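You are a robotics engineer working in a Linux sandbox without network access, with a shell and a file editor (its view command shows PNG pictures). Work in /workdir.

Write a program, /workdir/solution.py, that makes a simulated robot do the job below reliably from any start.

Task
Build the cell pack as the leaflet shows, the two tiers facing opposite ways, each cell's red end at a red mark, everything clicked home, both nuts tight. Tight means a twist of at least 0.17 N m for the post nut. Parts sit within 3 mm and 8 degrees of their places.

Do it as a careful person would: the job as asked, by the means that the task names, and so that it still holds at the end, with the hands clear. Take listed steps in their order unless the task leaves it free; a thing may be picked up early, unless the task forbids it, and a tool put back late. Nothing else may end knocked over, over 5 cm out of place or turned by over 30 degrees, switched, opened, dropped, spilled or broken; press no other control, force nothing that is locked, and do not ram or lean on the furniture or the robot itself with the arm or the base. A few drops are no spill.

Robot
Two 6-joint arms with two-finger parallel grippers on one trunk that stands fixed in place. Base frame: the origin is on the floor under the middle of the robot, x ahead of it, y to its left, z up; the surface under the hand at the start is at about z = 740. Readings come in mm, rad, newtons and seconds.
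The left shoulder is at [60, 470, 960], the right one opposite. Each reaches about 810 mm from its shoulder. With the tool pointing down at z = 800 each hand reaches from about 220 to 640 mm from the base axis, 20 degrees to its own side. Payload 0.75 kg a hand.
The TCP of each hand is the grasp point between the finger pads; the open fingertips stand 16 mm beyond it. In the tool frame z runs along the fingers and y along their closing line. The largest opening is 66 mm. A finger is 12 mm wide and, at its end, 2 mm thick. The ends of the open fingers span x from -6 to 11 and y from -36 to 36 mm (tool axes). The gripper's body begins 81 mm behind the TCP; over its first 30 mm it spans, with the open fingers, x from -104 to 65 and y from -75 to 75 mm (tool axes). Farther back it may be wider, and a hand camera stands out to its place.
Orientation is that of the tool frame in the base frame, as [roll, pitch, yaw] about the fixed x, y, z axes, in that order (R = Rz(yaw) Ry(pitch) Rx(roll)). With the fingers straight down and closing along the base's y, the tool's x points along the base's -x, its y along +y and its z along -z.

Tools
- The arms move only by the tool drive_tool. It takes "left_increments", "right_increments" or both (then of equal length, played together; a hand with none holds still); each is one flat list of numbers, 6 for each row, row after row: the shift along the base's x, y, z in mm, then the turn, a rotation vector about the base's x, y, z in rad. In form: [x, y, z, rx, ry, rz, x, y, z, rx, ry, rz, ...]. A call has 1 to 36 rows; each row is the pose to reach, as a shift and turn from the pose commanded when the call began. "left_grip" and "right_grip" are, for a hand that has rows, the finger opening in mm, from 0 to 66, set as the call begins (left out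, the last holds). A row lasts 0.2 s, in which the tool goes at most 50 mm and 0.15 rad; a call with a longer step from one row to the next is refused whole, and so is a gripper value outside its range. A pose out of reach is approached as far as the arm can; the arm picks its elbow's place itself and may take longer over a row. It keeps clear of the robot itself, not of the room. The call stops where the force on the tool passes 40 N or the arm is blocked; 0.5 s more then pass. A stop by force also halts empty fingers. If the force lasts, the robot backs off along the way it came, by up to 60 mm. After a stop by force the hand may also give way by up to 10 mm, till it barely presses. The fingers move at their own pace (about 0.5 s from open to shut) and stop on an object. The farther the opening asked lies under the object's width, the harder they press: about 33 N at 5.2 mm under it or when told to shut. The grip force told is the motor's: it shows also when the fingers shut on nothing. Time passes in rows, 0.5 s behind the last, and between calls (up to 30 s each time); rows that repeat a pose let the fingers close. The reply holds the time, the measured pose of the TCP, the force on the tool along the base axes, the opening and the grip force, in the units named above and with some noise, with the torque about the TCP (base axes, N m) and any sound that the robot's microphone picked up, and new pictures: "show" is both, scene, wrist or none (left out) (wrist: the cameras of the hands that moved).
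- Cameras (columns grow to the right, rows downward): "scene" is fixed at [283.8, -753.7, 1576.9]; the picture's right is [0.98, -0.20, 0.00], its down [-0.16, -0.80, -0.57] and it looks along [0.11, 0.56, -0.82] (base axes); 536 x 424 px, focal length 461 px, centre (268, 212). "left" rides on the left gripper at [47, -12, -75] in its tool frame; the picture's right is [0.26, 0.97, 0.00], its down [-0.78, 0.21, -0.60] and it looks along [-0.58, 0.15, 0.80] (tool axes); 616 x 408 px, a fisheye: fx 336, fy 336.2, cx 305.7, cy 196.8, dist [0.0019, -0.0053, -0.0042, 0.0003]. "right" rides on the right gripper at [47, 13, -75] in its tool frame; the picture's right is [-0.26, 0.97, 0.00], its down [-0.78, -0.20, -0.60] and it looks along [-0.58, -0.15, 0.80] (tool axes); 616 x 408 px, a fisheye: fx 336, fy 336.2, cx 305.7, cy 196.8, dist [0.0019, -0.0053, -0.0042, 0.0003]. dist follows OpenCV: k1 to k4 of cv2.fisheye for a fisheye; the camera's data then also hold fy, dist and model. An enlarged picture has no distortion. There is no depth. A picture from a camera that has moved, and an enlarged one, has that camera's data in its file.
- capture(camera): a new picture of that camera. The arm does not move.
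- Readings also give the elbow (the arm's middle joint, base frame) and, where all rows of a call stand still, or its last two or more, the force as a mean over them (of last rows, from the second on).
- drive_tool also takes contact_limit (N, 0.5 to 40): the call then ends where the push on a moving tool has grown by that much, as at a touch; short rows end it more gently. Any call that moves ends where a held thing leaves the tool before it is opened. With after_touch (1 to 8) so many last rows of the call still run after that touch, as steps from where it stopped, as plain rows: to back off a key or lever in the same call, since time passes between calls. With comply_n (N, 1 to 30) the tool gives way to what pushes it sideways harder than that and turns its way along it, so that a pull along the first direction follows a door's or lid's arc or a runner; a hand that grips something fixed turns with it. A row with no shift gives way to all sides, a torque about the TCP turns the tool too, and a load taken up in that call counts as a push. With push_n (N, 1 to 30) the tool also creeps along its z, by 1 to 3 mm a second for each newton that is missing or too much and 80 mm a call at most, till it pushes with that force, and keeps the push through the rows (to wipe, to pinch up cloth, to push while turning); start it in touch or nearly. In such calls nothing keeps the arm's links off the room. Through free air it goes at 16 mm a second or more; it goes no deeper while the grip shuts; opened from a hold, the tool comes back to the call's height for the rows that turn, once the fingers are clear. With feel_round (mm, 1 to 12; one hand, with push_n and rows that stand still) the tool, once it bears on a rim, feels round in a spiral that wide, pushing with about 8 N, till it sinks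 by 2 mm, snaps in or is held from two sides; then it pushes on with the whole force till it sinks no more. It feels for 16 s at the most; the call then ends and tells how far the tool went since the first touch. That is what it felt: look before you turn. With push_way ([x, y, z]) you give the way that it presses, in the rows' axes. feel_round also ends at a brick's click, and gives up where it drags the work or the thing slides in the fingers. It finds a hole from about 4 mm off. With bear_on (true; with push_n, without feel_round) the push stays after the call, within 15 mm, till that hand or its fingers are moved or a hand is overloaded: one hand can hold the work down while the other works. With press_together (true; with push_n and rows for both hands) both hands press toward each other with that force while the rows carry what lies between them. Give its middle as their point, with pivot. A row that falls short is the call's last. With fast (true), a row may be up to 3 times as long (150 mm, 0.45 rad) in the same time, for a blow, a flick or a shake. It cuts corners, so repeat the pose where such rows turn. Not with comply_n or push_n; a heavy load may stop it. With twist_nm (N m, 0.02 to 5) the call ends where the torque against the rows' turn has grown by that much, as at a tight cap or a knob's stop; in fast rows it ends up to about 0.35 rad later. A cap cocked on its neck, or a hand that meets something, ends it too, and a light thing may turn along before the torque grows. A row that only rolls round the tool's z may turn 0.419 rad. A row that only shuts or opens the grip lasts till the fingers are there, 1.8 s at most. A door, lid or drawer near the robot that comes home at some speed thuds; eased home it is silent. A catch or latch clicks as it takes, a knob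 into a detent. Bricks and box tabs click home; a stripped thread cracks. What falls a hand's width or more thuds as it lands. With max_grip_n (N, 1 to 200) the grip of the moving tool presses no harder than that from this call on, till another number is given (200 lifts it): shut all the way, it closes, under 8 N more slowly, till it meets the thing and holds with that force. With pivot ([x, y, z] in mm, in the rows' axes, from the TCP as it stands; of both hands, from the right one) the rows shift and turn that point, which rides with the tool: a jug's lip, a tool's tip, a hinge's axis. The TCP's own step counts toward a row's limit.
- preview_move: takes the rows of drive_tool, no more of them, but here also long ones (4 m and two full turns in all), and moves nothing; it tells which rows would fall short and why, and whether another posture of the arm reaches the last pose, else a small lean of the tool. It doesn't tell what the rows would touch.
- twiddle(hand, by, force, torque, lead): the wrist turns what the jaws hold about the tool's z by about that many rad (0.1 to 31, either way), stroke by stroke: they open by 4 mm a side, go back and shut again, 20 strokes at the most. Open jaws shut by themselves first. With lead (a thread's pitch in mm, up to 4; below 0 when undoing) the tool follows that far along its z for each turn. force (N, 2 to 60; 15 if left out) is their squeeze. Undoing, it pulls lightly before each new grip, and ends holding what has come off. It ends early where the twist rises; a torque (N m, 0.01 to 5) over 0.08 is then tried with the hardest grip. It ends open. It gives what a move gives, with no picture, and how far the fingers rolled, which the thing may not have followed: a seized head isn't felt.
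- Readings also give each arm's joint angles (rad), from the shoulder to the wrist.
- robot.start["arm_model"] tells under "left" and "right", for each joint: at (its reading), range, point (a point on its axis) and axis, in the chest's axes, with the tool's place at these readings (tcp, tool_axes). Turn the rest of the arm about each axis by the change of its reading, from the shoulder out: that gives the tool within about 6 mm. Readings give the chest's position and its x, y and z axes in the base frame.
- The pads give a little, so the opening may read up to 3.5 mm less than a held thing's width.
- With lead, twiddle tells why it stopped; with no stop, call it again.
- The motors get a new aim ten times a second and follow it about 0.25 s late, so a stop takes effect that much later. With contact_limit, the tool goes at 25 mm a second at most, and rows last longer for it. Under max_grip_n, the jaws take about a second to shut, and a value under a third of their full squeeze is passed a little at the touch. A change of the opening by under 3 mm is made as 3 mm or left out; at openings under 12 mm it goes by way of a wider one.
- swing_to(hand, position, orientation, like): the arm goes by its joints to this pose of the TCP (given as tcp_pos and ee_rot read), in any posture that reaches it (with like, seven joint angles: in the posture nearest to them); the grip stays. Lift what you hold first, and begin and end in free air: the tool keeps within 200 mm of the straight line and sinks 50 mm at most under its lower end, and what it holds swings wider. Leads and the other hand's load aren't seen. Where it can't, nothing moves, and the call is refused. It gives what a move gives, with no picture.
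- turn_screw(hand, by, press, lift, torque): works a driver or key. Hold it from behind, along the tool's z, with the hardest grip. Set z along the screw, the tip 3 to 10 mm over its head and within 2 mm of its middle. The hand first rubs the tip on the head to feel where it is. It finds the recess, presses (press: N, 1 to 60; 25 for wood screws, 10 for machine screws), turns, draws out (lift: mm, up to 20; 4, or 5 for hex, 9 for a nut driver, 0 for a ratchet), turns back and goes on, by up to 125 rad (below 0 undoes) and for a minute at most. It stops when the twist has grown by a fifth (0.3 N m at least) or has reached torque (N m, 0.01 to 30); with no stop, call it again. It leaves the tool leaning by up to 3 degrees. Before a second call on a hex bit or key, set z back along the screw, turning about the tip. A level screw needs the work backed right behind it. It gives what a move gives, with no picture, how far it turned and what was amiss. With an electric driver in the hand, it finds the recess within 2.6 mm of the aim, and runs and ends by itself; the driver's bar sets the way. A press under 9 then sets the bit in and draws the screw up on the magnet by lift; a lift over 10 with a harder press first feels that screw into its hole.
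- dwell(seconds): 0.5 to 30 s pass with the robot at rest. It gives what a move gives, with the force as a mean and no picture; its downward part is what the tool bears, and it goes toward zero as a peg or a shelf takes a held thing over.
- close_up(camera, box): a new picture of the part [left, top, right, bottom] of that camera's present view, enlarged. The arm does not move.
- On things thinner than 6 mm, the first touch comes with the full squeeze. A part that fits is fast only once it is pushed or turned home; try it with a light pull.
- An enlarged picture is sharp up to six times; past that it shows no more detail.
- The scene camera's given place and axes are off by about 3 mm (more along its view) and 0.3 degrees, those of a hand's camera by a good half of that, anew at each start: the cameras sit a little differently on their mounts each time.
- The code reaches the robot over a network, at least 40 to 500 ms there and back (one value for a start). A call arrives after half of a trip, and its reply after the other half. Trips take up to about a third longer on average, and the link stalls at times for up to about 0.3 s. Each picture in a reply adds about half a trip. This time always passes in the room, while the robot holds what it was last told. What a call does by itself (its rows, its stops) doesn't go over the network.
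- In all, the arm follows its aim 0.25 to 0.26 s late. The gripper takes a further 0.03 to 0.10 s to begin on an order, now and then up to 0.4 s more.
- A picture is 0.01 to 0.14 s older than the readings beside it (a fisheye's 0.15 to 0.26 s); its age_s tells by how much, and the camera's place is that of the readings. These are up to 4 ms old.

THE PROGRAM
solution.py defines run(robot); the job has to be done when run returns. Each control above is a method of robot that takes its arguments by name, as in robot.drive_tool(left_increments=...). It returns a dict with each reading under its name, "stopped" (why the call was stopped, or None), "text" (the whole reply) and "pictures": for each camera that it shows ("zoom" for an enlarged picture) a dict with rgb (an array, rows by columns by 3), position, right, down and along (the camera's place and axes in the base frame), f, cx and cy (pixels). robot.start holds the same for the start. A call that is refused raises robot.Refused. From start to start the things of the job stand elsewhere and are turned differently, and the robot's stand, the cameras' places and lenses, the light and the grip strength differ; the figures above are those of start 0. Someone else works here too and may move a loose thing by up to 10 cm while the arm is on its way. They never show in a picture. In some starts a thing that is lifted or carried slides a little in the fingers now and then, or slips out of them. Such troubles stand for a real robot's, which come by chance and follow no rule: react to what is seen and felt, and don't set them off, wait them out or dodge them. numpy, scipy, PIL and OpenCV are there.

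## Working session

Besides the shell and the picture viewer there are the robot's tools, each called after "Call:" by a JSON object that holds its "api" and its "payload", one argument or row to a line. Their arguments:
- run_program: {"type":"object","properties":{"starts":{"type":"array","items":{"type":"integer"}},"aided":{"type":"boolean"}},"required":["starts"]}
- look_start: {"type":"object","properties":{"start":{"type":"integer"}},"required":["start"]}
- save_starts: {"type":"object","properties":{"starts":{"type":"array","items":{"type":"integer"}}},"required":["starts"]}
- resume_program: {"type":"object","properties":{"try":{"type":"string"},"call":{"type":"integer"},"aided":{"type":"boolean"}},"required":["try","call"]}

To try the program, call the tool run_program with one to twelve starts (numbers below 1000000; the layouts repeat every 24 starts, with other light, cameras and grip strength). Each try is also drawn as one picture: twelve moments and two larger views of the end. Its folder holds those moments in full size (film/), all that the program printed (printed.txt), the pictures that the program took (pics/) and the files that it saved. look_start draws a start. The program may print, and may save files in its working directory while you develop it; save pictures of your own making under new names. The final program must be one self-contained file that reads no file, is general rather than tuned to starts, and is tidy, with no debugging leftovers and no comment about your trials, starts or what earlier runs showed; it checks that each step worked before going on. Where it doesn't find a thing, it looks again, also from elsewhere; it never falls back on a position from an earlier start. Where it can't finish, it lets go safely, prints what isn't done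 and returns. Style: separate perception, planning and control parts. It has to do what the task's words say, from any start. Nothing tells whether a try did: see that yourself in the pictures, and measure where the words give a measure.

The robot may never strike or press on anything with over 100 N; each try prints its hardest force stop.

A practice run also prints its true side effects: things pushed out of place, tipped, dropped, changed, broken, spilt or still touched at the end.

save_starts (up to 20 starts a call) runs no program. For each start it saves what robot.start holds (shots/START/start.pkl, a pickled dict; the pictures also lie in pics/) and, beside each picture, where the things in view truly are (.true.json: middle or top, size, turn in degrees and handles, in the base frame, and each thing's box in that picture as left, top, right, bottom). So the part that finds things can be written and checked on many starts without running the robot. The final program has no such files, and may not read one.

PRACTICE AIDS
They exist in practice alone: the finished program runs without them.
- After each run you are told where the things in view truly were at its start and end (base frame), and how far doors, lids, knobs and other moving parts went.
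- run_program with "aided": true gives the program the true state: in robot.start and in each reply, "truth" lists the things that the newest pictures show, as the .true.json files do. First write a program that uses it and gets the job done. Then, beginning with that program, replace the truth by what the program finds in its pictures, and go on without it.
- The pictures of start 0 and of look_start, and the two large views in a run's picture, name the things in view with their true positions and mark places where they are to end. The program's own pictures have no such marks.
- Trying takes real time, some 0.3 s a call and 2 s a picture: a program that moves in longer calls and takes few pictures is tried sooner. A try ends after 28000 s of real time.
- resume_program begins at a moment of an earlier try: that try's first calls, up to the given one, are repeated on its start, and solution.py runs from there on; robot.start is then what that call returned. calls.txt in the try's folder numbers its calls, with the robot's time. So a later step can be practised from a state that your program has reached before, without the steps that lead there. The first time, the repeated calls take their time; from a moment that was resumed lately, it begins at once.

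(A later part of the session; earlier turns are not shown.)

```bash
cd /workdir; cat src/a_*.py src/b_*.py
```

```text
from functools import lru_cache
from itertools import product

import cv2
import numpy as np
from scipy.spatial import ConvexHull
from scipy.spatial.transform import Rotation

# =====================================================================================
# Geometry: a pose is a 4 x 4 matrix, lengths are in mm, angles in rad
# =====================================================================================

EX, EY, EZ = np.eye(3)
DEG = np.pi / 180


def unit(v):
    return v / np.maximum(np.linalg.norm(v, axis=-1, keepdims=True), 1e-12)


def wrap(angle, period=2 * np.pi):
    return (angle + period / 2) % period - period / 2


def rot(vector):
    return cv2.Rodrigues(np.asarray(vector, float).copy())[0]


def rotvec(matrix):
    return Rotation.from_matrix(matrix).as_rotvec()


def pose(place=(0, 0, 0), turn=None):
    out = np.eye(4)
    out[:3, 3] = place
    if turn is not None:
        out[:3, :3] = turn
    return out


def shift(x=0.0, y=0.0, z=0.0):
    return pose((x, y, z))


def spin(vector):
    return pose(turn=rot(vector))


def flat(x, y, z, yaw):
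    return pose((x, y, z), rot(EZ * yaw))


def inv(a):
    return pose(-a[:3, :3].T @ a[:3, 3], a[:3, :3].T)


def apply(a, points):
    return np.asarray(points, float) @ a[:3, :3].T + a[:3, 3]


def nudge(a, step):
    """The pose shifted by step[:3] and turned by step[3:] about its own origin, in the outer axes."""
    return pose(a[:3, 3] + step[:3], rot(step[3:]) @ a[:3, :3])


def between(a, b):
    """The step with which nudge takes a to b."""
    return np.r_[b[:3, 3] - a[:3, 3], rotvec(b[:3, :3] @ a[:3, :3].T)]


def ramp(value, zero, one):
    return np.clip((value - zero) / (one - zero), 0, 1)


def heading(v):
    return float(np.arctan2(v[1], v[0]))


class Solid:
    """A convex body of one colour: its face planes and its edges."""

    def __init__(self, points, colour, traced=True):
        points = np.asarray(points, float)
        hull = ConvexHull(points)
        self.colour, self.traced = colour, traced
        self.points, self.triangles = points[hull.vertices], points[hull.simplices]
        _, first = np.unique(hull.equations.round(4) + 0.0, axis=0, return_index=True)
        self.planes = hull.equations[first]
        self.middle = (self.points.min(0) + self.points.max(0)) / 2
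        self.radius = np.linalg.norm(self.points - self.middle, axis=1).max()
        edges = []
        for i, (corners, others) in enumerate(zip(hull.simplices, hull.neighbors)):
            for k, j in enumerate(others):
                if j > i and hull.equations[i, :3] @ hull.equations[j, :3] < 0.9999:
                    a, b = np.delete(corners, k)
                    edges.append([points[a], points[b], hull.equations[i, :3], hull.equations[j, :3]])
        self.edges = np.array(edges)

    def hit(self, origin, rays):
        """The distance along each ray to the body (inf for a miss) and the normal there."""
        rate = rays @ self.planes[:, :3].T
        rate[np.abs(rate) < 1e-9] = 1e-9
        when = -(self.planes[:, :3] @ origin + self.planes[:, 3]) / rate
        entries = np.where(rate < 0, when, -np.inf)
        enter, leave = entries.max(1), np.where(rate > 0, when, np.inf).min(1)
        return np.where((enter < leave) & (enter > 0), enter, np.inf), self.planes[entries.argmax(1), :3]

    def distance(self, points):
        """A lower bound of each point's distance from the body, negative inside."""
        return (points @ self.planes[:, :3].T + self.planes[:, 3]).max(-1)


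def moved(solids, place):
    return [Solid(apply(place, solid.points), solid.colour, solid.traced) for solid in solids]


def corners(xs, ys, zs):
    return np.array([(x, y, z) for x in xs for y in ys for z in zs], float)


def box(xs, ys, zs, colour, bevel=0.0, traced=True):
    points = corners(xs, ys, zs)
    if bevel:
        inward = bevel * np.sign(points.mean(0) - points)
        points = np.vstack([points + inward * keep for keep in 1 - np.eye(3)])
    return Solid(points, colour, traced)


def rod(middle, axis, radius, span, colour, sides=24, traced=True):
    """A cylinder along one of the axes (0, 1 or 2)."""
    angles = np.arange(sides) * 2 * np.pi / sides
    radius *= 2 / (1 + np.cos(np.pi / sides))
    ring = np.array([(end, radius * np.cos(a), radius * np.sin(a)) for end in span for a in angles])
    return Solid(np.roll(ring, axis, axis=1) + middle, colour, traced)


def around(middle, size):
    return middle - size / 2, middle + size / 2


def thinned(points, spacing):
    return points[np.unique(np.round(points / spacing).astype(int), axis=0, return_index=True)[1]]


def skin(solids, spacing):
    """Points all over the surfaces of solids, their corners among them."""
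    points = [solid.points for solid in solids]
    for triangle in np.concatenate([solid.triangles for solid in solids]):
        count = int(np.linalg.norm(triangle - np.roll(triangle, 1, 0), axis=1).max() / spacing) + 1
        a, b = np.triu_indices(count + 1)
        points.append(np.stack([a, b - a, count - b], 1) @ triangle / count)
    return thinned(np.vstack(points), spacing)


# =====================================================================================
# The parts. The pack's frame has its origin under the middle between the posts, x away
# from the robot, y along the posts' line and z up.
# =====================================================================================

WHITE, RED, YELLOW, GREEN = (230, 230, 230), (210, 40, 40), (230, 190, 30), (40, 160, 70)
TEAL, BRASS, STEEL, SLATE = (30, 160, 170), (190, 140, 30), (170, 170, 170), (75, 78, 92)
DARK, BLACK, GROUND, FINGER = (45, 45, 50), (15, 15, 15), (150, 150, 150), (1, 2, 3)
MAT_BLUE, WOOD, SMOKE = (145, 155, 180), (215, 200, 160), (105, 120, 145)

MAT_Z, TABLE_Z, RISER = 750.0, 740.0, 8.0
ROW_PITCH, MAT_SPAN, TABLE_SPAN = 270.0, ((-206.5, 118.5), (-399.5, 399.5)), ((-272, 400), (-750, 750))
BAYS = (-73.5, -46.5, -19.5, 19.5, 46.5, 73.5)
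PLATE, TIER, BAY_FLOOR = 4.0, 22.6, 2.9
POST_Y, POST_TOP = 99.0, 64.0
CELL_RADIUS, CELL_LENGTH = 9.15, 65.0
DECK_TOP, BLOCK_TOP, SOCKET_TOP = 5.0, 18.9, 16.0
SOCKET_AT, SLOT_Y = (-28.0, -56.0), 19.0
NUT_TOP, FUSE_SIZE, PLUG_SIZE, COVER_SIZE = 17.0, (8.8, 29.05, 21.5), (9.1, 16.0, 19.0), (24.0, 82.0, 39.0)


def mark(xs, ys, z, colour):
    return box(xs, ys, (z, z + 0.05), colour)


def tray_shape(z):
    """One tier of bays with its red marks at +x."""
    top, floor = z + TIER, z + BAY_FLOOR
    solids = [box((-44, 44), (-87, 87), (z, floor), WHITE), box((-34, 34), (-4.9, 4.9), (z, top - 0.3), WHITE)]
    for side in (-1, 1):
        wall = ((44, z), (44, top), (34.8, top), (32.9, top - 3.1), (32.9, z))
        solids.append(Solid([(side * x, y, h) for x, h in wall for y in (-87, 87)], WHITE))
        solids.append(box((-16, 16), (side * 87, side * 111), (z, top), WHITE))
    divider = ((9.6, z), (9.6, z + 11.9), (11.6, z + 14.5), (13.5, z + 14.5), (13.5, z))
    for y in BAYS:
        solids += [Solid([(x, y + side * d, h) for d, h in divider for x in (-32.9, 32.9)], WHITE) for side in (-1, 1)]
        solids += [mark((35.5, 43.4), around(y, 22), top, RED), box((44, 44.05), around(y, 22), (z + 7.6, z + 20.8), RED),
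                   mark(around(20, 15), around(y, 4), floor, RED), mark(around(20, 4), around(y, 15), floor, RED)]
    return solids


def deck_shape():
    solids = [box((-44, 44), (-110.5, 110.5), (0, DECK_TOP), SLATE), box((-8, 8), (-38, 38), (DECK_TOP, BLOCK_TOP), DARK),
              mark((-24, -15), (-31, -7), DECK_TOP, GREEN), mark((-24, -15), (7, 31), DECK_TOP, YELLOW),
              box((16.1, 40), (-70, 70), (DECK_TOP, 6.4), GREEN),
              box(around(SOCKET_AT[0], 12.1), around(SOCKET_AT[1], 19.1), (DECK_TOP, SOCKET_TOP), YELLOW)]
    solids += [box(around(27.5, 10.8), around(y, 9.9), (6.4, 8.5), DARK) for y in (-55, -40, -10, 25, 40, 55)]
    for side in (-1, 1):
        solids.append(rod((0, side * 98.7, 0), 2, 4.1, (DECK_TOP, DECK_TOP + 0.05), BLACK))
        solids.append(mark(around(0, 5.7), around(side * SLOT_Y, 27.7), BLOCK_TOP, BLACK))
    return solids


def base_shape():
    posts = [rod((0, side * POST_Y, 0), 2, 2.9, (PLATE, POST_TOP - 1), STEEL, 12) for side in (-1, 1)]
    return tray_shape(PLATE) + posts + [box((-56.3, 49.7), (-118, 118), (0, PLATE), DARK), box((-55.8, -46), (41, 69), (PLATE, 15), YELLOW)]


def holder_shape():
    return tray_shape(0) + [rod((0, side * POST_Y, 0), 2, 3.9, (TIER, TIER + 0.05), BLACK) for side in (-1, 1)]


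def mat_shape():
    """The mat with its pegs and stands, and the table under it."""
    solids = [box(*MAT_SPAN, (TABLE_Z - MAT_Z, 0), MAT_BLUE), box(*TABLE_SPAN, (-40, TABLE_Z - MAT_Z), WOOD)]
    solids += [box(around(x, 7.8), around(side * (166 + 19 * k), 2.8), (0, 3.7), DARK)
               for x in (-125.2, -173.5) for side in (-1, 1) for k in range(12)]
    stands = ((-15.5, 12.5, 19.5, 10), (42, 9.6, 32.5, 13), (100.5, 9.6, 32.5, 13))
    return solids + [box(around(-173, thick), around(y, wide), (0, high), DARK) for y, thick, wide, high in stands]


def block(size, colour, bevel=0.0):
    return box(around(0, size[0]), around(0, size[1]), (0, size[2]), colour, bevel)


def fuse_shape(colour):
    return [block(FUSE_SIZE, colour, 0.4)] + [box((-0.5, 0.5), (side * 4.55, side * 12.55), (-11.75, 0), STEEL) for side in (-1, 1)]


class Grip:
    """A place to hold a part by. The fingers come down the frame's z, close along its y and reach `depths` below it.

    The point `centre` of the pads (along the tool's x) goes to one of the `spots` on the frame's x.
    """

    def __init__(self, frame, width, depths, spots=(0,), centre=3.6):
        self.frame, self.width, self.depths, self.spots, self.centre = frame, width, depths, spots, centre


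def block_grips(size, axes):
    """Grips on a block from each of its sides, closing along some of its axes."""
    size, grips = np.array(size), []
    for up in np.vstack([np.eye(3), -np.eye(3)]):
        for across in (np.eye(3)[axis] for axis in axes if not up[axis]):
            along = np.cross(across, up)
            height, length = np.abs(up) @ size, np.abs(along) @ size
            depth = min(height / 2 - 0.7, 6.0)
            frame = pose(EZ * size[2] / 2 + up * max(height / 2 - 9, 0), np.stack([along, across, up], 1))
            grips.append(Grip(frame, across @ size, (depth, depth - 3), np.linspace(-1, 1, 3 if length < 30 else 5) * (length / 2 - 7)))
    return grips


class Kind:
    """A sort of part: its shape, its grips, its first solids' tints, the turns in which it rests and those that leave it the same."""

    def __init__(self, name, shape, grips=(), tints=(), rests=((0, 0, 0),), twins=((0, 0, 0),), squeeze=200.0):
        self.name, self.shape, self.grips, self.tints, self.squeeze = name, shape, grips, tints, squeeze
        self.skin = skin(shape, 4.0) if grips else None
        self.cores = [solid.middle + 0.7 * (skin([solid], solid.radius / 4) - solid.middle) for solid in shape[:len(tints)]]
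        self.twins = np.array([spin(turn) for turn in twins])
        self.rests = [self.resting(spin(turn)) for turn in rests]

    def resting(self, turned):
        """The pose in which the part, so turned, lies centred on the level z = 0."""
        points = apply(turned, np.vstack([solid.points for solid in self.shape]))
        middle = (points.min(0) + points.max(0)) / 2
        return shift(-middle[0], -middle[1], -points[:, 2].min()) @ turned


IS_RED, IS_GOLD, IS_GREEN, IS_TEAL = range(4)
QUARTER = np.pi / 2
UPRIGHT, ON_FACE, ON_END, UPSIDE_DOWN = (0, 0, 0), (0, QUARTER, 0), (QUARTER, 0, 0), (0, np.pi, 0)
EITHER_WAY = ((0, 0, 0), (0, 0, np.pi))

MAT = Kind('mat', mat_shape())
BASE = Kind('base', base_shape(), [Grip(shift(z=PLATE + TIER - 3.8), 9.8, (3.3,), (-12, -6, 0, 6, 12))])
HOLDER = Kind('upper holder', holder_shape(), [Grip(shift(z=TIER - 3.8), 9.8, (3.3,), (-6, 0, 6))])
DECK = Kind('fuse deck', deck_shape(), [Grip(flat(0, 0, BLOCK_TOP - 7, QUARTER), 16.0, (5.0,), (-8, 0, 8))])
CELL = Kind('cell', [rod((0, 0, 0), 0, CELL_RADIUS, (-31.75, 16.75), TEAL), rod((0, 0, 0), 0, CELL_RADIUS, (16.75, 31.75), RED)],
            [Grip(np.eye(4), 2 * CELL_RADIUS, (4.0,), (-16, -8, 0, 8, 16))], (IS_TEAL, IS_RED),
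            twins=[EX * angle * DEG for angle in (0, -5, 5, -10, 10, -20, 20, -32, 32)])
NUT = Kind('nut', [rod((0, 0, 0), 2, 11.05, (8, NUT_TOP), BRASS), rod((0, 0, 0), 2, 6.8, (0, 8), BRASS),
                   rod((0, 0, 0), 2, 3.28, (NUT_TOP, NUT_TOP + 0.05), BLACK)],
           [Grip(shift(z=12.5), 22.5, (7.5,), centre=0.0)], (IS_GOLD,), twins=[EZ * angle * DEG for angle in range(0, 360, 20)])
YELLOW_FUSE, GREEN_FUSE = (Kind(name, fuse_shape(colour), block_grips(FUSE_SIZE, (0, 1)), (tint,), (ON_FACE, ON_END), EITHER_WAY)
                           for name, colour, tint in (('yellow fuse', YELLOW, IS_GOLD), ('green fuse', GREEN, IS_GREEN)))
PLUG = Kind('plug', [block(PLUG_SIZE, RED, 0.6), box(around(0, 5.4), around(0, 12.3), (-8.7, 0), YELLOW, 0.2)],
            block_grips(PLUG_SIZE, (0, 1)), (IS_RED, IS_GOLD), (ON_FACE, ON_END), EITHER_WAY)
COVER = Kind('cover', [block(COVER_SIZE, SMOKE)], block_grips(COVER_SIZE, (0, 2)), (), (ON_FACE, UPRIGHT, UPSIDE_DOWN, ON_END), EITHER_WAY, 15.0)

STOCK = {CELL: 12, NUT: 2, YELLOW_FUSE: 1, GREEN_FUSE: 1, PLUG: 1}

# Room to leave for the leaflet behind the mat and the cloth beside it.
SURROUNDINGS = [box((135, 400), (-235, 235), (-10, 350), WHITE), box((-40, 400), (-800, -425), (-10, 60), DARK)]


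class Seat:
    """A part's `home` in the pack. Its `guides` meet the pack `entry` above that, and it may be let go up to `give` above it."""

    def __init__(self, name, kind, home, entry, guides, give=0.0):
        self.name, self.kind, self.home, self.entry, self.guides, self.give = name, kind, home, entry, np.array(guides, float), give
        self.shape = moved(kind.shape, home)


def cell_seats(tier, z, yaw):
    return [Seat(f'{tier} cell {k + 1}', CELL, flat(0, BAYS[k], z + BAY_FLOOR + CELL_RADIUS, yaw), 20.0, [(-32, 0, 0), (32, 0, 0)], 10.5)
            for k in (5, 4, 0, 1, 2, 3)]


HOLDER_Z, DECK_Z = PLATE + TIER, PLATE + 2 * TIER
HOLES, BLADES = [(0, -POST_Y, 0), (0, POST_Y, 0)], [(0, -8, -11.75), (0, 8, -11.75)]
LOWER_CELLS, UPPER_CELLS = cell_seats('lower', PLATE, 0), cell_seats('upper', HOLDER_Z, np.pi)
HOLDER_SEAT = Seat('upper holder', HOLDER, flat(0, 0, HOLDER_Z, np.pi), POST_TOP - HOLDER_Z, HOLES)
DECK_SEAT = Seat('fuse deck', DECK, shift(z=DECK_Z), POST_TOP - DECK_Z, HOLES)
NUT_SEATS = [Seat(f'{side} nut', NUT, shift(0, y, DECK_Z + DECK_TOP), POST_TOP - DECK_Z - DECK_TOP, [(0, 0, 0)])
             for side, y in (('left', POST_Y), ('right', -POST_Y))]
FUSE_SEATS = [Seat(kind.name, kind, shift(0, y, DECK_Z + BLOCK_TOP), 11.75, BLADES) for kind, y in ((YELLOW_FUSE, SLOT_Y), (GREEN_FUSE, -SLOT_Y))]
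COVER_SEAT = Seat('cover', COVER, shift(z=DECK_Z + DECK_TOP), BLOCK_TOP - DECK_TOP, [(0, -38, 0), (0, 38, 0)])
PLUG_SEAT = Seat('plug', PLUG, shift(*SOCKET_AT, DECK_Z + SOCKET_TOP), 8.7, [(0, -5, -8.7), (0, 5, -8.7)])
```

```bash
cd /workdir; cat src/c_*.py src/d_*.py
```

```text
# =====================================================================================
# Perception: pictures, and fitting the parts' shapes to them
# =====================================================================================

class Picture:
    """One picture with its lens, the best known pose of its `camera`, and the `screens` that hide a part of it."""

    def __init__(self, data):
        self.rgb, self.screens = data['rgb'], []
        self.height, self.width = self.rgb.shape[:2]
        self.focal = np.array([data['f'], data.get('fy', data['f'])], float)
        self.centre = np.array([data['cx'], data['cy']], float) - 0.5
        self.dist = np.array(data['dist']) if data.get('model') == 'fisheye' else None
        axes = np.array([data['right'], data['down'], data['along']]).T
        self.camera = pose(data['position'], Rotation.from_matrix(axes).as_matrix())
        self._channels = None

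    def _bent(self, angle):
        return angle * np.polyval(np.r_[self.dist[::-1], 1], angle ** 2)

    def project(self, points):
        """Pixels of points that are given in the camera's frame."""
        if self.dist is None:
            return points[..., :2] / np.maximum(points[..., 2:], 1e-3) * self.focal + self.centre
        off = np.maximum(np.linalg.norm(points[..., :2], axis=-1, keepdims=True), 1e-9)
        angle = np.minimum(np.arctan2(off, points[..., 2:]), 1.5)
        return points[..., :2] / off * self._bent(angle) * self.focal + self.centre

    def rays(self, pixels):
        """Unit rays through pixels, in the camera's frame."""
        plane = (np.asarray(pixels, float) - self.centre) / self.focal
        if self.dist is None:
            return unit(np.concatenate([plane, np.ones_like(plane[..., :1])], -1))
        bent = np.maximum(np.linalg.norm(plane, axis=-1, keepdims=True), 1e-9)
        angle = bent
        for _ in range(4):
            angle = angle + bent - self._bent(angle)
        return np.concatenate([plane / bent * np.sin(angle), np.cos(angle)], -1)

    def pixels(self, points):
        return self.project(apply(inv(self.camera), points))

    def on_level(self, pixels, z):
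        """Where the rays through pixels meet the level z."""
        rays = self.rays(pixels) @ self.camera[:3, :3].T
        return self.camera[:3, 3] + rays * (z - self.camera[2, 3]) / np.minimum(rays[..., 2:], -1e-3)

    def inside(self, pixels, border=0):
        return ((pixels >= border) & (pixels <= np.array([self.width, self.height]) - 1 - border)).all(-1)

    @property
    def channels(self):
        """Brightness, red against green, and yellow against blue."""
        if self._channels is None:
            self._channels = opponent(cv2.GaussianBlur(self.rgb.astype(np.float32), (0, 0), 0.7))
        return self._channels

    def sample(self, pixels, layers=None):
        flat_pixels = np.ascontiguousarray(pixels.reshape(len(pixels), -1, 2), np.float32)
        values = cv2.remap(self.channels if layers is None else layers, flat_pixels, None, cv2.INTER_LINEAR,
                           borderMode=cv2.BORDER_REPLICATE)
        return values.reshape(pixels.shape[:-1] + (-1,))

    def clear(self, pixels, others=()):
        """Whether pixels lie in the picture, beside the screens and beside other (solids, pose) pairs."""
        bodies = self.screens + [(solids, inv(self.camera) @ place) for solids, place in others]
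        return self.inside(pixels) & np.isinf(cast(bodies, self.rays(pixels.reshape(-1, 2)))[0]).reshape(pixels.shape[:-1])

    def scale(self, point):
        """Pixels for each mm at a point."""
        return self.focal[0] / np.linalg.norm(point - self.camera[:3, 3])

    def silhouette(self, solids, place, margin):
        """A mask of the pixels on a shape or within a margin (mm) of it."""
        mask = np.zeros((self.height, self.width), np.uint8)
        for solid in solids:
            ends = solid.edges[:, :2]
            points = apply(place, np.linspace(ends[:, 0], ends[:, 1], int(solid.radius / 12) + 2).reshape(-1, 3))
            points = points[(points - self.camera[:3, 3]) @ self.camera[:3, 2] > 10]
            if len(points):
                outline = cv2.convexHull(np.clip(self.pixels(points), -2000, 3000).round().astype(np.int32))
                cv2.fillConvexPoly(mask, outline, 1)
                if margin:
                    cv2.polylines(mask, [outline], True, 1, int(2 * margin * self.scale(points.mean(0))) + 1)
        return mask > 0


def opponent(rgb):
    r, g, b = np.moveaxis(np.asarray(rgb, np.float32), -1, 0)
    return np.stack([(r + g + b) / 3, r - g, (r + g) / 2 - b], -1)


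def tints(rgb):
    """How red, gold, green and teal each pixel is, from 0 to 1."""
    hue, saturation, value = cv2.split(cv2.cvtColor(np.asarray(rgb, np.float32) / 255, cv2.COLOR_RGB2HSV))
    saturation, wood = saturation * (1 + ramp(value, 0.93, 1)), 0.25 * ramp(hue, 50, 42)
    return ramp(value, 0.1, 0.18)[..., None] * np.stack([
        ramp(np.abs(wrap(hue + 3, 360)), 24, 16) * ramp(saturation, 0.2, 0.4),
        ramp(np.abs(hue - 51), 17, 12) * ramp(saturation - wood, 0.25, 0.4),
        ramp(np.abs(hue - 134), 32, 22) * ramp(saturation, 0.12, 0.3),
        ramp(np.abs(hue - 184), 18, 12) * ramp(saturation, 0.25, 0.42)], -1).astype(np.float32)


def cast(bodies, rays):
    """For rays from the camera: the depth, colour and normal of the nearest of (solids, pose) pairs."""
    depth = np.full(len(rays), np.inf)
    colour = np.tile(np.array(GROUND, float), (len(rays), 1))
    normal = np.zeros((len(rays), 3))
    for solids, place in bodies:
        origin, local = inv(place)[:3, 3], rays @ place[:3, :3]
        for solid in solids:
            towards = solid.middle - origin
            near = np.flatnonzero(towards @ towards - (local @ towards) ** 2 < solid.radius ** 2)
            if len(near):
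                far, facing = solid.hit(origin, local[near])
                nearer = far < depth[near]
                chosen = near[nearer]
                depth[chosen], colour[chosen] = far[nearer], solid.colour
                normal[chosen] = facing[nearer] @ place[:3, :3].T
    return depth, colour, normal


def visible_edges(picture, solids, place, others=(), spacing=7.0):
    """Points on the edges of a shape that show in a picture.

    `place` and the poses in `others` are in the camera's frame. Returns the points (shape's frame),
    the edges' normals in the picture and the change of colour that is expected across them.
    """
    edges = np.concatenate([solid.edges for solid in solids if solid.traced])
    sight = edges[:, 0] - inv(place)[:3, 3]
    front = np.einsum('ij,ikj->ik', sight, edges[:, 2:]) < 0
    sharp = np.einsum('ij,ij->i', edges[:, 2], edges[:, 3]) < 0.5
    edges = edges[(front[:, 0] != front[:, 1]) | (sharp & front[:, 0])]
    ends = apply(place, edges[:, :2])
    length = np.linalg.norm(np.diff(picture.project(ends), axis=1)[:, 0], axis=1)
    counts = np.where((length > 2.5) & (ends[:, :, 2].min(1) > 5), np.clip(length / spacing, 1, 60), 0).astype(int)
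    which = np.repeat(np.arange(len(edges)), counts)
    part = (np.arange(len(which)) - np.repeat(np.cumsum(counts) - counts, counts) + 0.5) / counts[which]
    along = edges[which, 1] - edges[which, 0]
    points = edges[which, 0] + along * part[:, None]
    pixels = picture.project(apply(place, points))
    keep = picture.inside(pixels, 4)
    points, pixels, along = points[keep], pixels[keep], along[keep]
    tangent = unit(picture.project(apply(place, points + 0.1 * unit(along))) - pixels)
    normal = np.stack([-tangent[:, 1], tangent[:, 0]], 1)
    probes = np.concatenate([pixels + side * normal for side in (-0.8, 0.8, -3, 3)])
    depth, colour, facing = (v.reshape((4, len(points)) + v.shape[1:])
                             for v in cast([(solids, place), *others], picture.rays(probes)))
    own = np.linalg.norm(apply(place, points), axis=1)
    change = opponent(colour[1]) - opponent(colour[0])
    distinct = (np.abs(change).sum(1) > 1) | (np.einsum('ij,ij->i', facing[0], facing[1]) < 0.7)
    hidden = (colour == FINGER).all(2).any(0) | (np.maximum(depth[0], depth[1]) < own - 1) \
        | (np.abs(depth[:2] - own).min(0) > 0.012 * own + 1)
    keep = distinct & ~hidden
    return points[keep], normal[keep], change[keep]


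def match_edges(picture, pixels, normal, change, reach):
    """How far along its normal each edge point really lies (pixels), and how clearly it shows (0 to 1)."""
    steps = np.arange(-np.ceil(reach) - 2, np.ceil(reach) + 3)
    tangent = np.stack([normal[:, 1], -normal[:, 0]], 1)
    grid = pixels[:, None, None] + steps[:, None, None] * normal[:, None, None] \
        + np.array([-2, 0, 2])[:, None] * tangent[:, None, None]
    profile = picture.sample(grid).mean(2)
    slope = (profile[:, 2:] - profile[:, :-2]) / 2
    tinted = np.linalg.norm(change[:, 1:], axis=1) > 45
    signed = np.abs(change[:, 0]) > 70
    by_light = np.where(signed[:, None], slope[..., 0] * np.sign(change[:, :1]), np.abs(slope[..., 0]))
    by_light = by_light - np.linalg.norm(slope[..., 1:], axis=-1)
    strength = np.where(tinted[:, None], np.einsum('ijk,ik->ij', slope[..., 1:], unit(change[:, 1:])), by_light)
    left, middle, right = strength[:, :-2], strength[:, 1:-1], strength[:, 2:]
    clarity = np.where((middle >= left) & (middle > right) & (middle > 1.5), middle / (middle + 8), 0)
    best = (clarity * np.exp(-0.7 * (steps[2:-2] / reach) ** 2)).argmax(1)
    left, middle, right, clarity = (v[np.arange(len(best)), best] for v in (left, middle, right, clarity))
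    offset = steps[2:-2][best] + 0.5 * (left - right) / np.minimum(left - 2 * middle + right, -1e-6)
    return np.where(clarity > 0, offset, 0), clarity, tinted


class Fit:
    """A fitted pose, how much of the expected outline was found, and the pose's information matrix."""

    def __init__(self, place, share=0.0, count=0, information=None):
        self.place, self.share, self.count = place, share, count
        self.information = np.zeros((6, 6)) if information is None else information


def fit_shape(pictures, solids, place, spread, others=(), reach=4.0, spacing=7.0, axes=np.eye(3)):
    """Move a shape till its edges lie on those in the pictures.

    `spread` is how far the guess `place` may be off (six standard deviations, along and about `axes`),
    `reach` how far the search for edges begins (mm).
    """
    guess, prior = place, np.kron(np.eye(2), axes) / np.square(spread) @ np.kron(np.eye(2), axes).T
    result = Fit(place)
    for stage in (1.0, 0.7, 0.4, 0.2, 0.1):
        found = []
        for picture in pictures:
            view = inv(picture.camera)
            points, normal, change = visible_edges(picture, solids, view @ place,
                                                   [(s, view @ p) for s, p in others] + picture.screens, spacing)
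            if len(points):
                seen = apply(view @ place, points)
                scale = picture.focal[0] / np.median(np.linalg.norm(seen, axis=1))
                pixels, limit = picture.project(seen), max(2.5, reach * stage * scale)
                offset, clarity, tinted = match_edges(picture, pixels, normal, change, limit)
                found.append((picture, points, normal, (pixels * normal).sum(1) + offset,
                              clarity * np.where(tinted, 1, 0.4), np.where(tinted, 1, 0.4), limit))
        if not found:
            return Fit(guess)
        for inner in range(4):
            matrix, vector, good, total, count = np.zeros((6, 6)), np.zeros(6), 0.0, 0.0, 0
            for picture, points, normal, target, weight, worth, limit in found:
                world = apply(place, points)
                pixels = picture.pixels(world)
                rate = np.stack([((picture.pixels(world + 0.01 * e) - pixels) * normal).sum(1) for e in np.eye(3)], 1)
                rate = np.hstack([rate, np.cross(world - place[:3, 3], rate)]) / 0.01
                miss = target - (pixels * normal).sum(1)
                trust = weight / (1 + (miss / max(0.8, limit / (2 + inner))) ** 2) ** 2 / 4
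                matrix += rate.T @ (rate * trust[:, None])
                vector += rate.T @ (trust * miss)
                close = (np.abs(miss) < 1.5) & (weight > 0)
                good, total, count = good + worth[close].sum(), total + worth.sum(), count + int(close.sum())
            place = nudge(place, np.linalg.solve(matrix + prior, vector + prior @ between(place, guess)))
        result = Fit(place, good / total, count, matrix)
    return result


def search_shape(picture, solids, place, level, size, reach, yaws, step, others=()):
    """Slide and turn a shape on its level till its colours match the picture's best. Returns the match and the pose.

    `size` is half the shape's extent and `reach` how far it may slide (both along x and y). `others` are left out of the picture.
    """
    def grid(half):
        xs, ys = (np.arange(-n, n + 1) * step for n in np.ceil(np.array(half) / step))
        return np.stack(np.broadcast_arrays(xs[:, None] + place[0, 3], ys + place[1, 3], level), -1)

    def looks(rgb, known):
        light = rgb.mean(-1)
        light = (light - np.median(light[known])) / 250 if known.any() else 0 * light
        return (np.dstack([tints(rgb), light]) * known[..., None]).astype(np.float32)

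    def correlate(a, b):
        return sum(cv2.matchTemplate(a[..., k], b[..., k], cv2.TM_CCORR) for k in range(a.shape[2]))

    view, window = inv(picture.camera), grid(size)
    pixels = picture.pixels(grid(np.add(size, reach)))
    known = picture.clear(pixels, others)
    seen = looks(picture.sample(pixels, picture.rgb).astype(np.float32), known)
    energy = correlate((seen ** 2).sum(-1, keepdims=True), np.ones(window.shape[:2] + (1,), np.float32))
    rays, best = unit(apply(view, window).reshape(-1, 3)), (-1.0, place)
    for yaw in yaws:
        turned = nudge(place, np.r_[0, 0, 0, 0, 0, yaw])
        drawn = looks(cast([(solids, view @ turned)], rays)[1].reshape(window.shape), np.ones(window.shape[:2], bool))
        match = correlate(seen, drawn) / np.sqrt((np.maximum(energy, 0) + 0.3 * (drawn ** 2).sum()) * (drawn ** 2).sum() + 1e-6)
        at = np.unravel_index(match.argmax(), match.shape)
        if match[at] > best[0]:
            best = float(match[at]), shift(*((at - (np.array(match.shape) - 1) / 2) * step)) @ turned
    return best


def crisp_edges(picture):
    """For each pixel the slope of the logarithm of its warm light, at a fine scale and at a coarse one."""
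    light = np.log(picture.rgb.astype(np.float32) @ np.float32([0.65, 0.35, 0]) + 20)
    return np.dstack([cv2.GaussianBlur(light, (0, 0), blur) for blur in (0.8, 2.4)])


def edge_field(picture, shown, grid):
    """On a level grid, how crisp an edge the picture has and its doubled angle, as a vector; and how well each point shows."""
    pixels = picture.pixels(grid)
    known = picture.inside(pixels, 4) & (picture.sample(pixels, shown.astype(np.float32))[..., 0] > 0.99)
    down, across = np.gradient(picture.sample(pixels, crisp_edges(picture)), axis=(0, 1))
    fine, coarse = np.moveaxis(down ** 2 + across ** 2, -1, 0)
    noise = 6 * np.median(fine[known]) if known.any() else 1.0
    crisp = np.maximum(fine - coarse, 0) / (fine + noise) / (fine + 1e-12)
    field = np.dstack([down[..., 0] ** 2 - across[..., 0] ** 2, 2 * down[..., 0] * across[..., 0]]) * crisp[..., None]
    worth = known * ramp(np.linalg.norm(grid - picture.camera[:3, 3], axis=-1), 450, 250)
    return (field * worth[..., None]).astype(np.float32), worth.astype(np.float32)


def outline_template(sizes, yaw, step):
    """The edge field of a rectangle."""
    half = int(np.hypot(*sizes) / 2 / step) + 3
    points = np.stack(np.mgrid[-half:half + 1, -half:half + 1], -1) * step @ turns(2, yaw)[:2, :2]
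    beyond = np.abs(points) - np.array(sizes) / 2 + 0.5
    sides = np.exp(-(beyond / 1.5) ** 2) * (beyond[..., ::-1] < 0)
    sides /= np.sqrt(sides.sum((0, 1)))
    weight = (sides[..., 0] - sides[..., 1]) / sides.sum()
    return (weight[..., None] * [np.cos(2 * yaw), np.sin(2 * yaw)]).astype(np.float32)


# =====================================================================================
# The robot: its hands' shape, its arms' kinematics and how their readings err
# =====================================================================================

TIP = np.array([3.6, 0.0, 16.2])
WIDEST = 66.0
DOWN = np.diag([-1.0, 1.0, -1.0])
UPPER_ARM, FOREARM, HAND_LENGTH = np.array([59.55, 0.0, 300.0]), 300.0, 199.7
JOINT_LOW = np.array([-3.054, -1.815, 0.45, -3.054, 0.2, -3.054])
JOINT_HIGH = np.array([3.054, 1.221, 3.106, 3.054, 2.199, 3.054])

# An arm's errors and their usual sizes: joint offsets, sag under gravity, link lengths,
# the shift and tilt of its stand, the shift and turn of its camera.
OFFSETS, SAG, STRETCH, STAND, MOUNT = slice(0, 6), slice(6, 10), slice(10, 12), slice(12, 17), slice(17, 23)
ERROR_SIZES = np.r_[[2 * DEG] * 6, [0.6 * DEG] * 4, 2, 2, 3, 3, 3, [0.5 * DEG] * 2, [1.2] * 3, [0.2 * DEG] * 3]


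def finger_points(side, gap, depths):
    """The corners of a finger's sections at some distances behind its tip, in the tool's frame."""
    return np.array([(x, side * (gap / 2 + y), TIP[2] - d) for d in depths
                     for x in (8.7 + 0.19 * d, -1.4 - 0.354 * d) for y in (0.1 * d - 0.2, min(1.3 + 0.46 * d, 27))])


def fingertip_shape(gap):
    solids = [Solid(finger_points(side, gap, (0, 42)), BLACK) for side in (-1, 1)]
    for solid in solids:
        solid.edges = solid.edges[solid.edges[:, :2, 2].max(1) > 0]
    return solids


def finger_shape(gap):
    """What the fingers hide from the hand's camera."""
    return [Solid(points, FINGER, traced=False) for side in (-1, 1)
            for points in (finger_points(side, gap, (0, 56, 85)),
                           corners((0, 32), side * (gap / 2 + np.array([5, 28])), (-46, -80)))]


@lru_cache(maxsize=None)
def hand_cloud(narrow, wide):
    """Points on the fingertips at two openings, on the fingers' shanks, and on the hand's body."""
    tips = skin([Solid(finger_points(side, gap, (0, 18)), FINGER) for side in (-1, 1) for gap in {narrow, wide}], 2.0)
    shanks = skin(finger_shape(wide), 6.0)
    body = [box((-40, 40), (-75, 75), (-81, -130), FINGER), box((25, 66), (-30, 30), (-68, -110), FINGER),
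            box((-104, -30), (-35, 35), (-85, -140), FINGER), box((-45, 45), (-45, 45), (-130, -230), FINGER)]
    return tips, shanks[shanks[:, 2] < TIP[2] - 18], skin(body, 20.0)


def turns(axis, angles):
    """Rotation matrices about one of the axes (0, 1 or 2), for an array of angles."""
    out = np.zeros(np.shape(angles) + (3, 3))
    a, b = (axis + 1) % 3, (axis + 2) % 3
    out[..., axis, axis] = 1
    out[..., a, a] = out[..., b, b] = np.cos(angles)
    out[..., b, a] = np.sin(angles)
    out[..., a, b] = -out[..., b, a]
    return out


def poses(places, rotations):
    out = np.zeros(np.broadcast_shapes(np.shape(places)[:-1], np.shape(rotations)[:-2]) + (4, 4))
    out[..., :3, :3], out[..., :3, 3], out[..., 3, 3] = rotations, places, 1
    return out


class Arm:
    """One arm's kinematics. Joint angles are as read; all methods take arrays of them or of poses."""

    def __init__(self, side, given_mount):
        self.side, self.sign, self.given_mount = side, 1 if side == 'left' else -1, given_mount
        self.shoulder = np.array([60.0, 470.0 * self.sign, 960.0])
        self.errors = np.zeros(len(ERROR_SIZES))

    def chain(self, q, stretch=np.zeros(2)):
        """The tool's pose, and a point on each joint's axis and that axis."""
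        swivel = turns(2, q[..., 0])
        upper, fore = swivel @ turns(1, q[..., 1]), swivel @ turns(1, q[..., 1] + q[..., 2])
        twisted = fore @ turns(2, q[..., 3])
        tool = twisted @ turns(1, q[..., 4]) @ turns(2, q[..., 5])
        elbow = self.shoulder + upper @ UPPER_ARM + upper[..., 2] * stretch[..., :1]
        wrist = elbow + fore[..., 2] * (FOREARM + stretch[..., 1:])
        shoulder = np.broadcast_to(self.shoulder, elbow.shape)
        return (poses(wrist + tool[..., 2] * HAND_LENGTH, tool),
                np.stack([shoulder, shoulder, elbow, wrist, wrist, wrist], -2),
                np.stack([swivel[..., 2], swivel[..., 1], swivel[..., 1], fore[..., 2], twisted[..., 1], tool[..., 2]], -2))

    def read_pose(self, q):
        return self.chain(q)[0]

    def loads(self, q):
        """How hard gravity turns each joint, in units of the hand's weight at a forearm's length."""
        tool, points, axes = self.chain(q)
        masses = ((tool[..., :3, 3] - 100 * tool[..., :3, 2], 1.0, 5), (points[..., 3, :], 0.8, 2), (points[..., 2, :], 1.0, 1))
        levers = np.cross(-EZ, axes)
        return sum(weight * (levers * (at[..., None, :] - points)).sum(-1) * (np.arange(6) <= last)
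                   for at, weight, last in masses) / FOREARM

    def true_pose(self, q, errors=None):
        errors = self.errors if errors is None else errors
        bent = q + errors[..., OFFSETS]
        bent[..., 1:5] += errors[..., SAG] * self.loads(q)[..., 1:5]
        stand = errors[..., STAND]
        lean = turns(0, stand[..., 3]) @ turns(1, stand[..., 4])
        return poses(stand[..., :3] + self.shoulder - lean @ self.shoulder, lean) @ self.chain(bent, errors[..., STRETCH])[0]

    def mount(self, errors=None):
        """The camera's true pose in the tool's frame."""
        off = (self.errors if errors is None else errors)[..., MOUNT]
        return self.given_mount @ poses(off[..., :3], turns(0, off[..., 3]) @ turns(1, off[..., 4]) @ turns(2, off[..., 5]))

    def read_joints(self, tools):
        """The joint angles at which the tool reads as given; a pose beyond reach gives a straight arm."""
        wrist = tools[..., :3, 3] - HAND_LENGTH * tools[..., :3, 2] - self.shoulder
        upper, crook = np.linalg.norm(UPPER_ARM), np.arctan2(UPPER_ARM[0], UPPER_ARM[2])
        bend = np.arccos(np.clip(((wrist ** 2).sum(-1) - upper ** 2 - FOREARM ** 2) / (2 * upper * FOREARM), -1, 1))
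        swivel = np.arctan2(wrist[..., 1], wrist[..., 0])
        lift = np.arctan2(np.hypot(wrist[..., 0], wrist[..., 1]), wrist[..., 2]) - crook \
            - np.arctan2(FOREARM * np.sin(bend), upper + FOREARM * np.cos(bend))
        m = turns(1, -(lift + bend + crook)) @ turns(2, -swivel) @ tools[..., :3, :3]
        return np.stack([swivel, lift, bend + crook, np.arctan2(m[..., 1, 2], m[..., 0, 2]),
                         np.arccos(np.clip(m[..., 2, 2], -1, 1)), np.arctan2(m[..., 2, 1], -m[..., 2, 0])], -1)

    def joints(self, tools, rounds=3):
        """The joint angles to be read when the tool truly is at the given poses."""
        q = self.read_joints(tools)
        for _ in range(rounds):
            q = self.read_joints(self.read_pose(q) @ np.linalg.inv(self.true_pose(q)) @ tools)
        return q

    def slack(self, q):
        """The least distance of a joint from the end of its useful range."""
        return np.minimum(q - JOINT_LOW, JOINT_HIGH - q).min(-1)

    def rates(self, q, points):
        """How points that ride with the tool move with each joint: points by joints by 3, in mm for each rad."""
        tool, origins, axes = self.chain(q)
        return np.cross(axes, apply(tool, points)[:, None] - origins)


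class Calibration:
    """Estimates the arms' errors together with the places of the level parts that their cameras have seen."""

    def __init__(self, arms):
        self.arms, self.places, self.guesses, self.sightings = arms, [], [], []

    def add_place(self, guess):
        self.places.append(guess)
        self.guesses.append(guess)
        return len(self.places) - 1

    def add_sighting(self, arm, q, camera, fit, index):
        """A fit of the part at place `index`, or with neither q nor index of the arm's own fingertips."""
        floor = np.diag(np.square([0.05] * 3 + [0.05 * DEG] * 3 if q is None else [0.3] * 3 + [0.15 * DEG] * 3))
        weight = np.linalg.inv(np.linalg.inv(6 * fit.information + 1e-6 * np.eye(6)) + floor)
        self.sightings.append((arm, q, inv(camera) @ fit.place, weight, index))

    def solve(self, rounds=3):
        count = len(ERROR_SIZES)
        probes = np.vstack([np.zeros(count), np.diag(ERROR_SIZES) * 0.01])
        first = count * len(self.arms)
        sizes = np.r_[np.tile(ERROR_SIZES, len(self.arms)), np.tile([40, 40, 10 * DEG], len(self.places))]
        for _ in range(rounds):
            state = np.concatenate([arm.errors for arm in self.arms]
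                                   + [between(g, p)[[0, 1, 5]] for g, p in zip(self.guesses, self.places)])
            matrix, vector, misses = np.diag(1 / sizes ** 2), -state / sizes ** 2, []
            for arm, q, seen, weight, index in self.sightings:
                errors = arm.errors + probes
                found = arm.mount(errors) @ seen if q is None else arm.true_pose(q, errors) @ arm.mount(errors) @ seen
                turned = found[1:, :3, :3] @ found[0, :3, :3].T
                rate = np.zeros((6, len(sizes)))
                at = count * self.arms.index(arm)
                rate[:, at:at + count] = np.vstack([(found[1:, :3, 3] - found[0, :3, 3]).T,
                                                    turned[:, (2, 0, 1), (1, 2, 0)].T]) / (ERROR_SIZES * 0.01)
                if index is not None:
                    rate[(0, 1, 5), first + 3 * index + np.arange(3)] = -1
                miss = between(found[0], np.eye(4) if index is None else self.places[index])
                misses.append(miss @ weight @ miss)
                trusted = rate.T @ weight / (1 + misses[-1] / 15)
                matrix += trusted @ rate
                vector += trusted @ miss
            step = np.linalg.solve(matrix, vector)
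            for k, arm in enumerate(self.arms):
                arm.errors = arm.errors + step[count * k:count * (k + 1)]
            self.places = [nudge(p, np.r_[x, y, 0, 0, 0, yaw]) for p, (x, y, yaw) in zip(self.places, step[first:].reshape(-1, 3))]
        return misses
```

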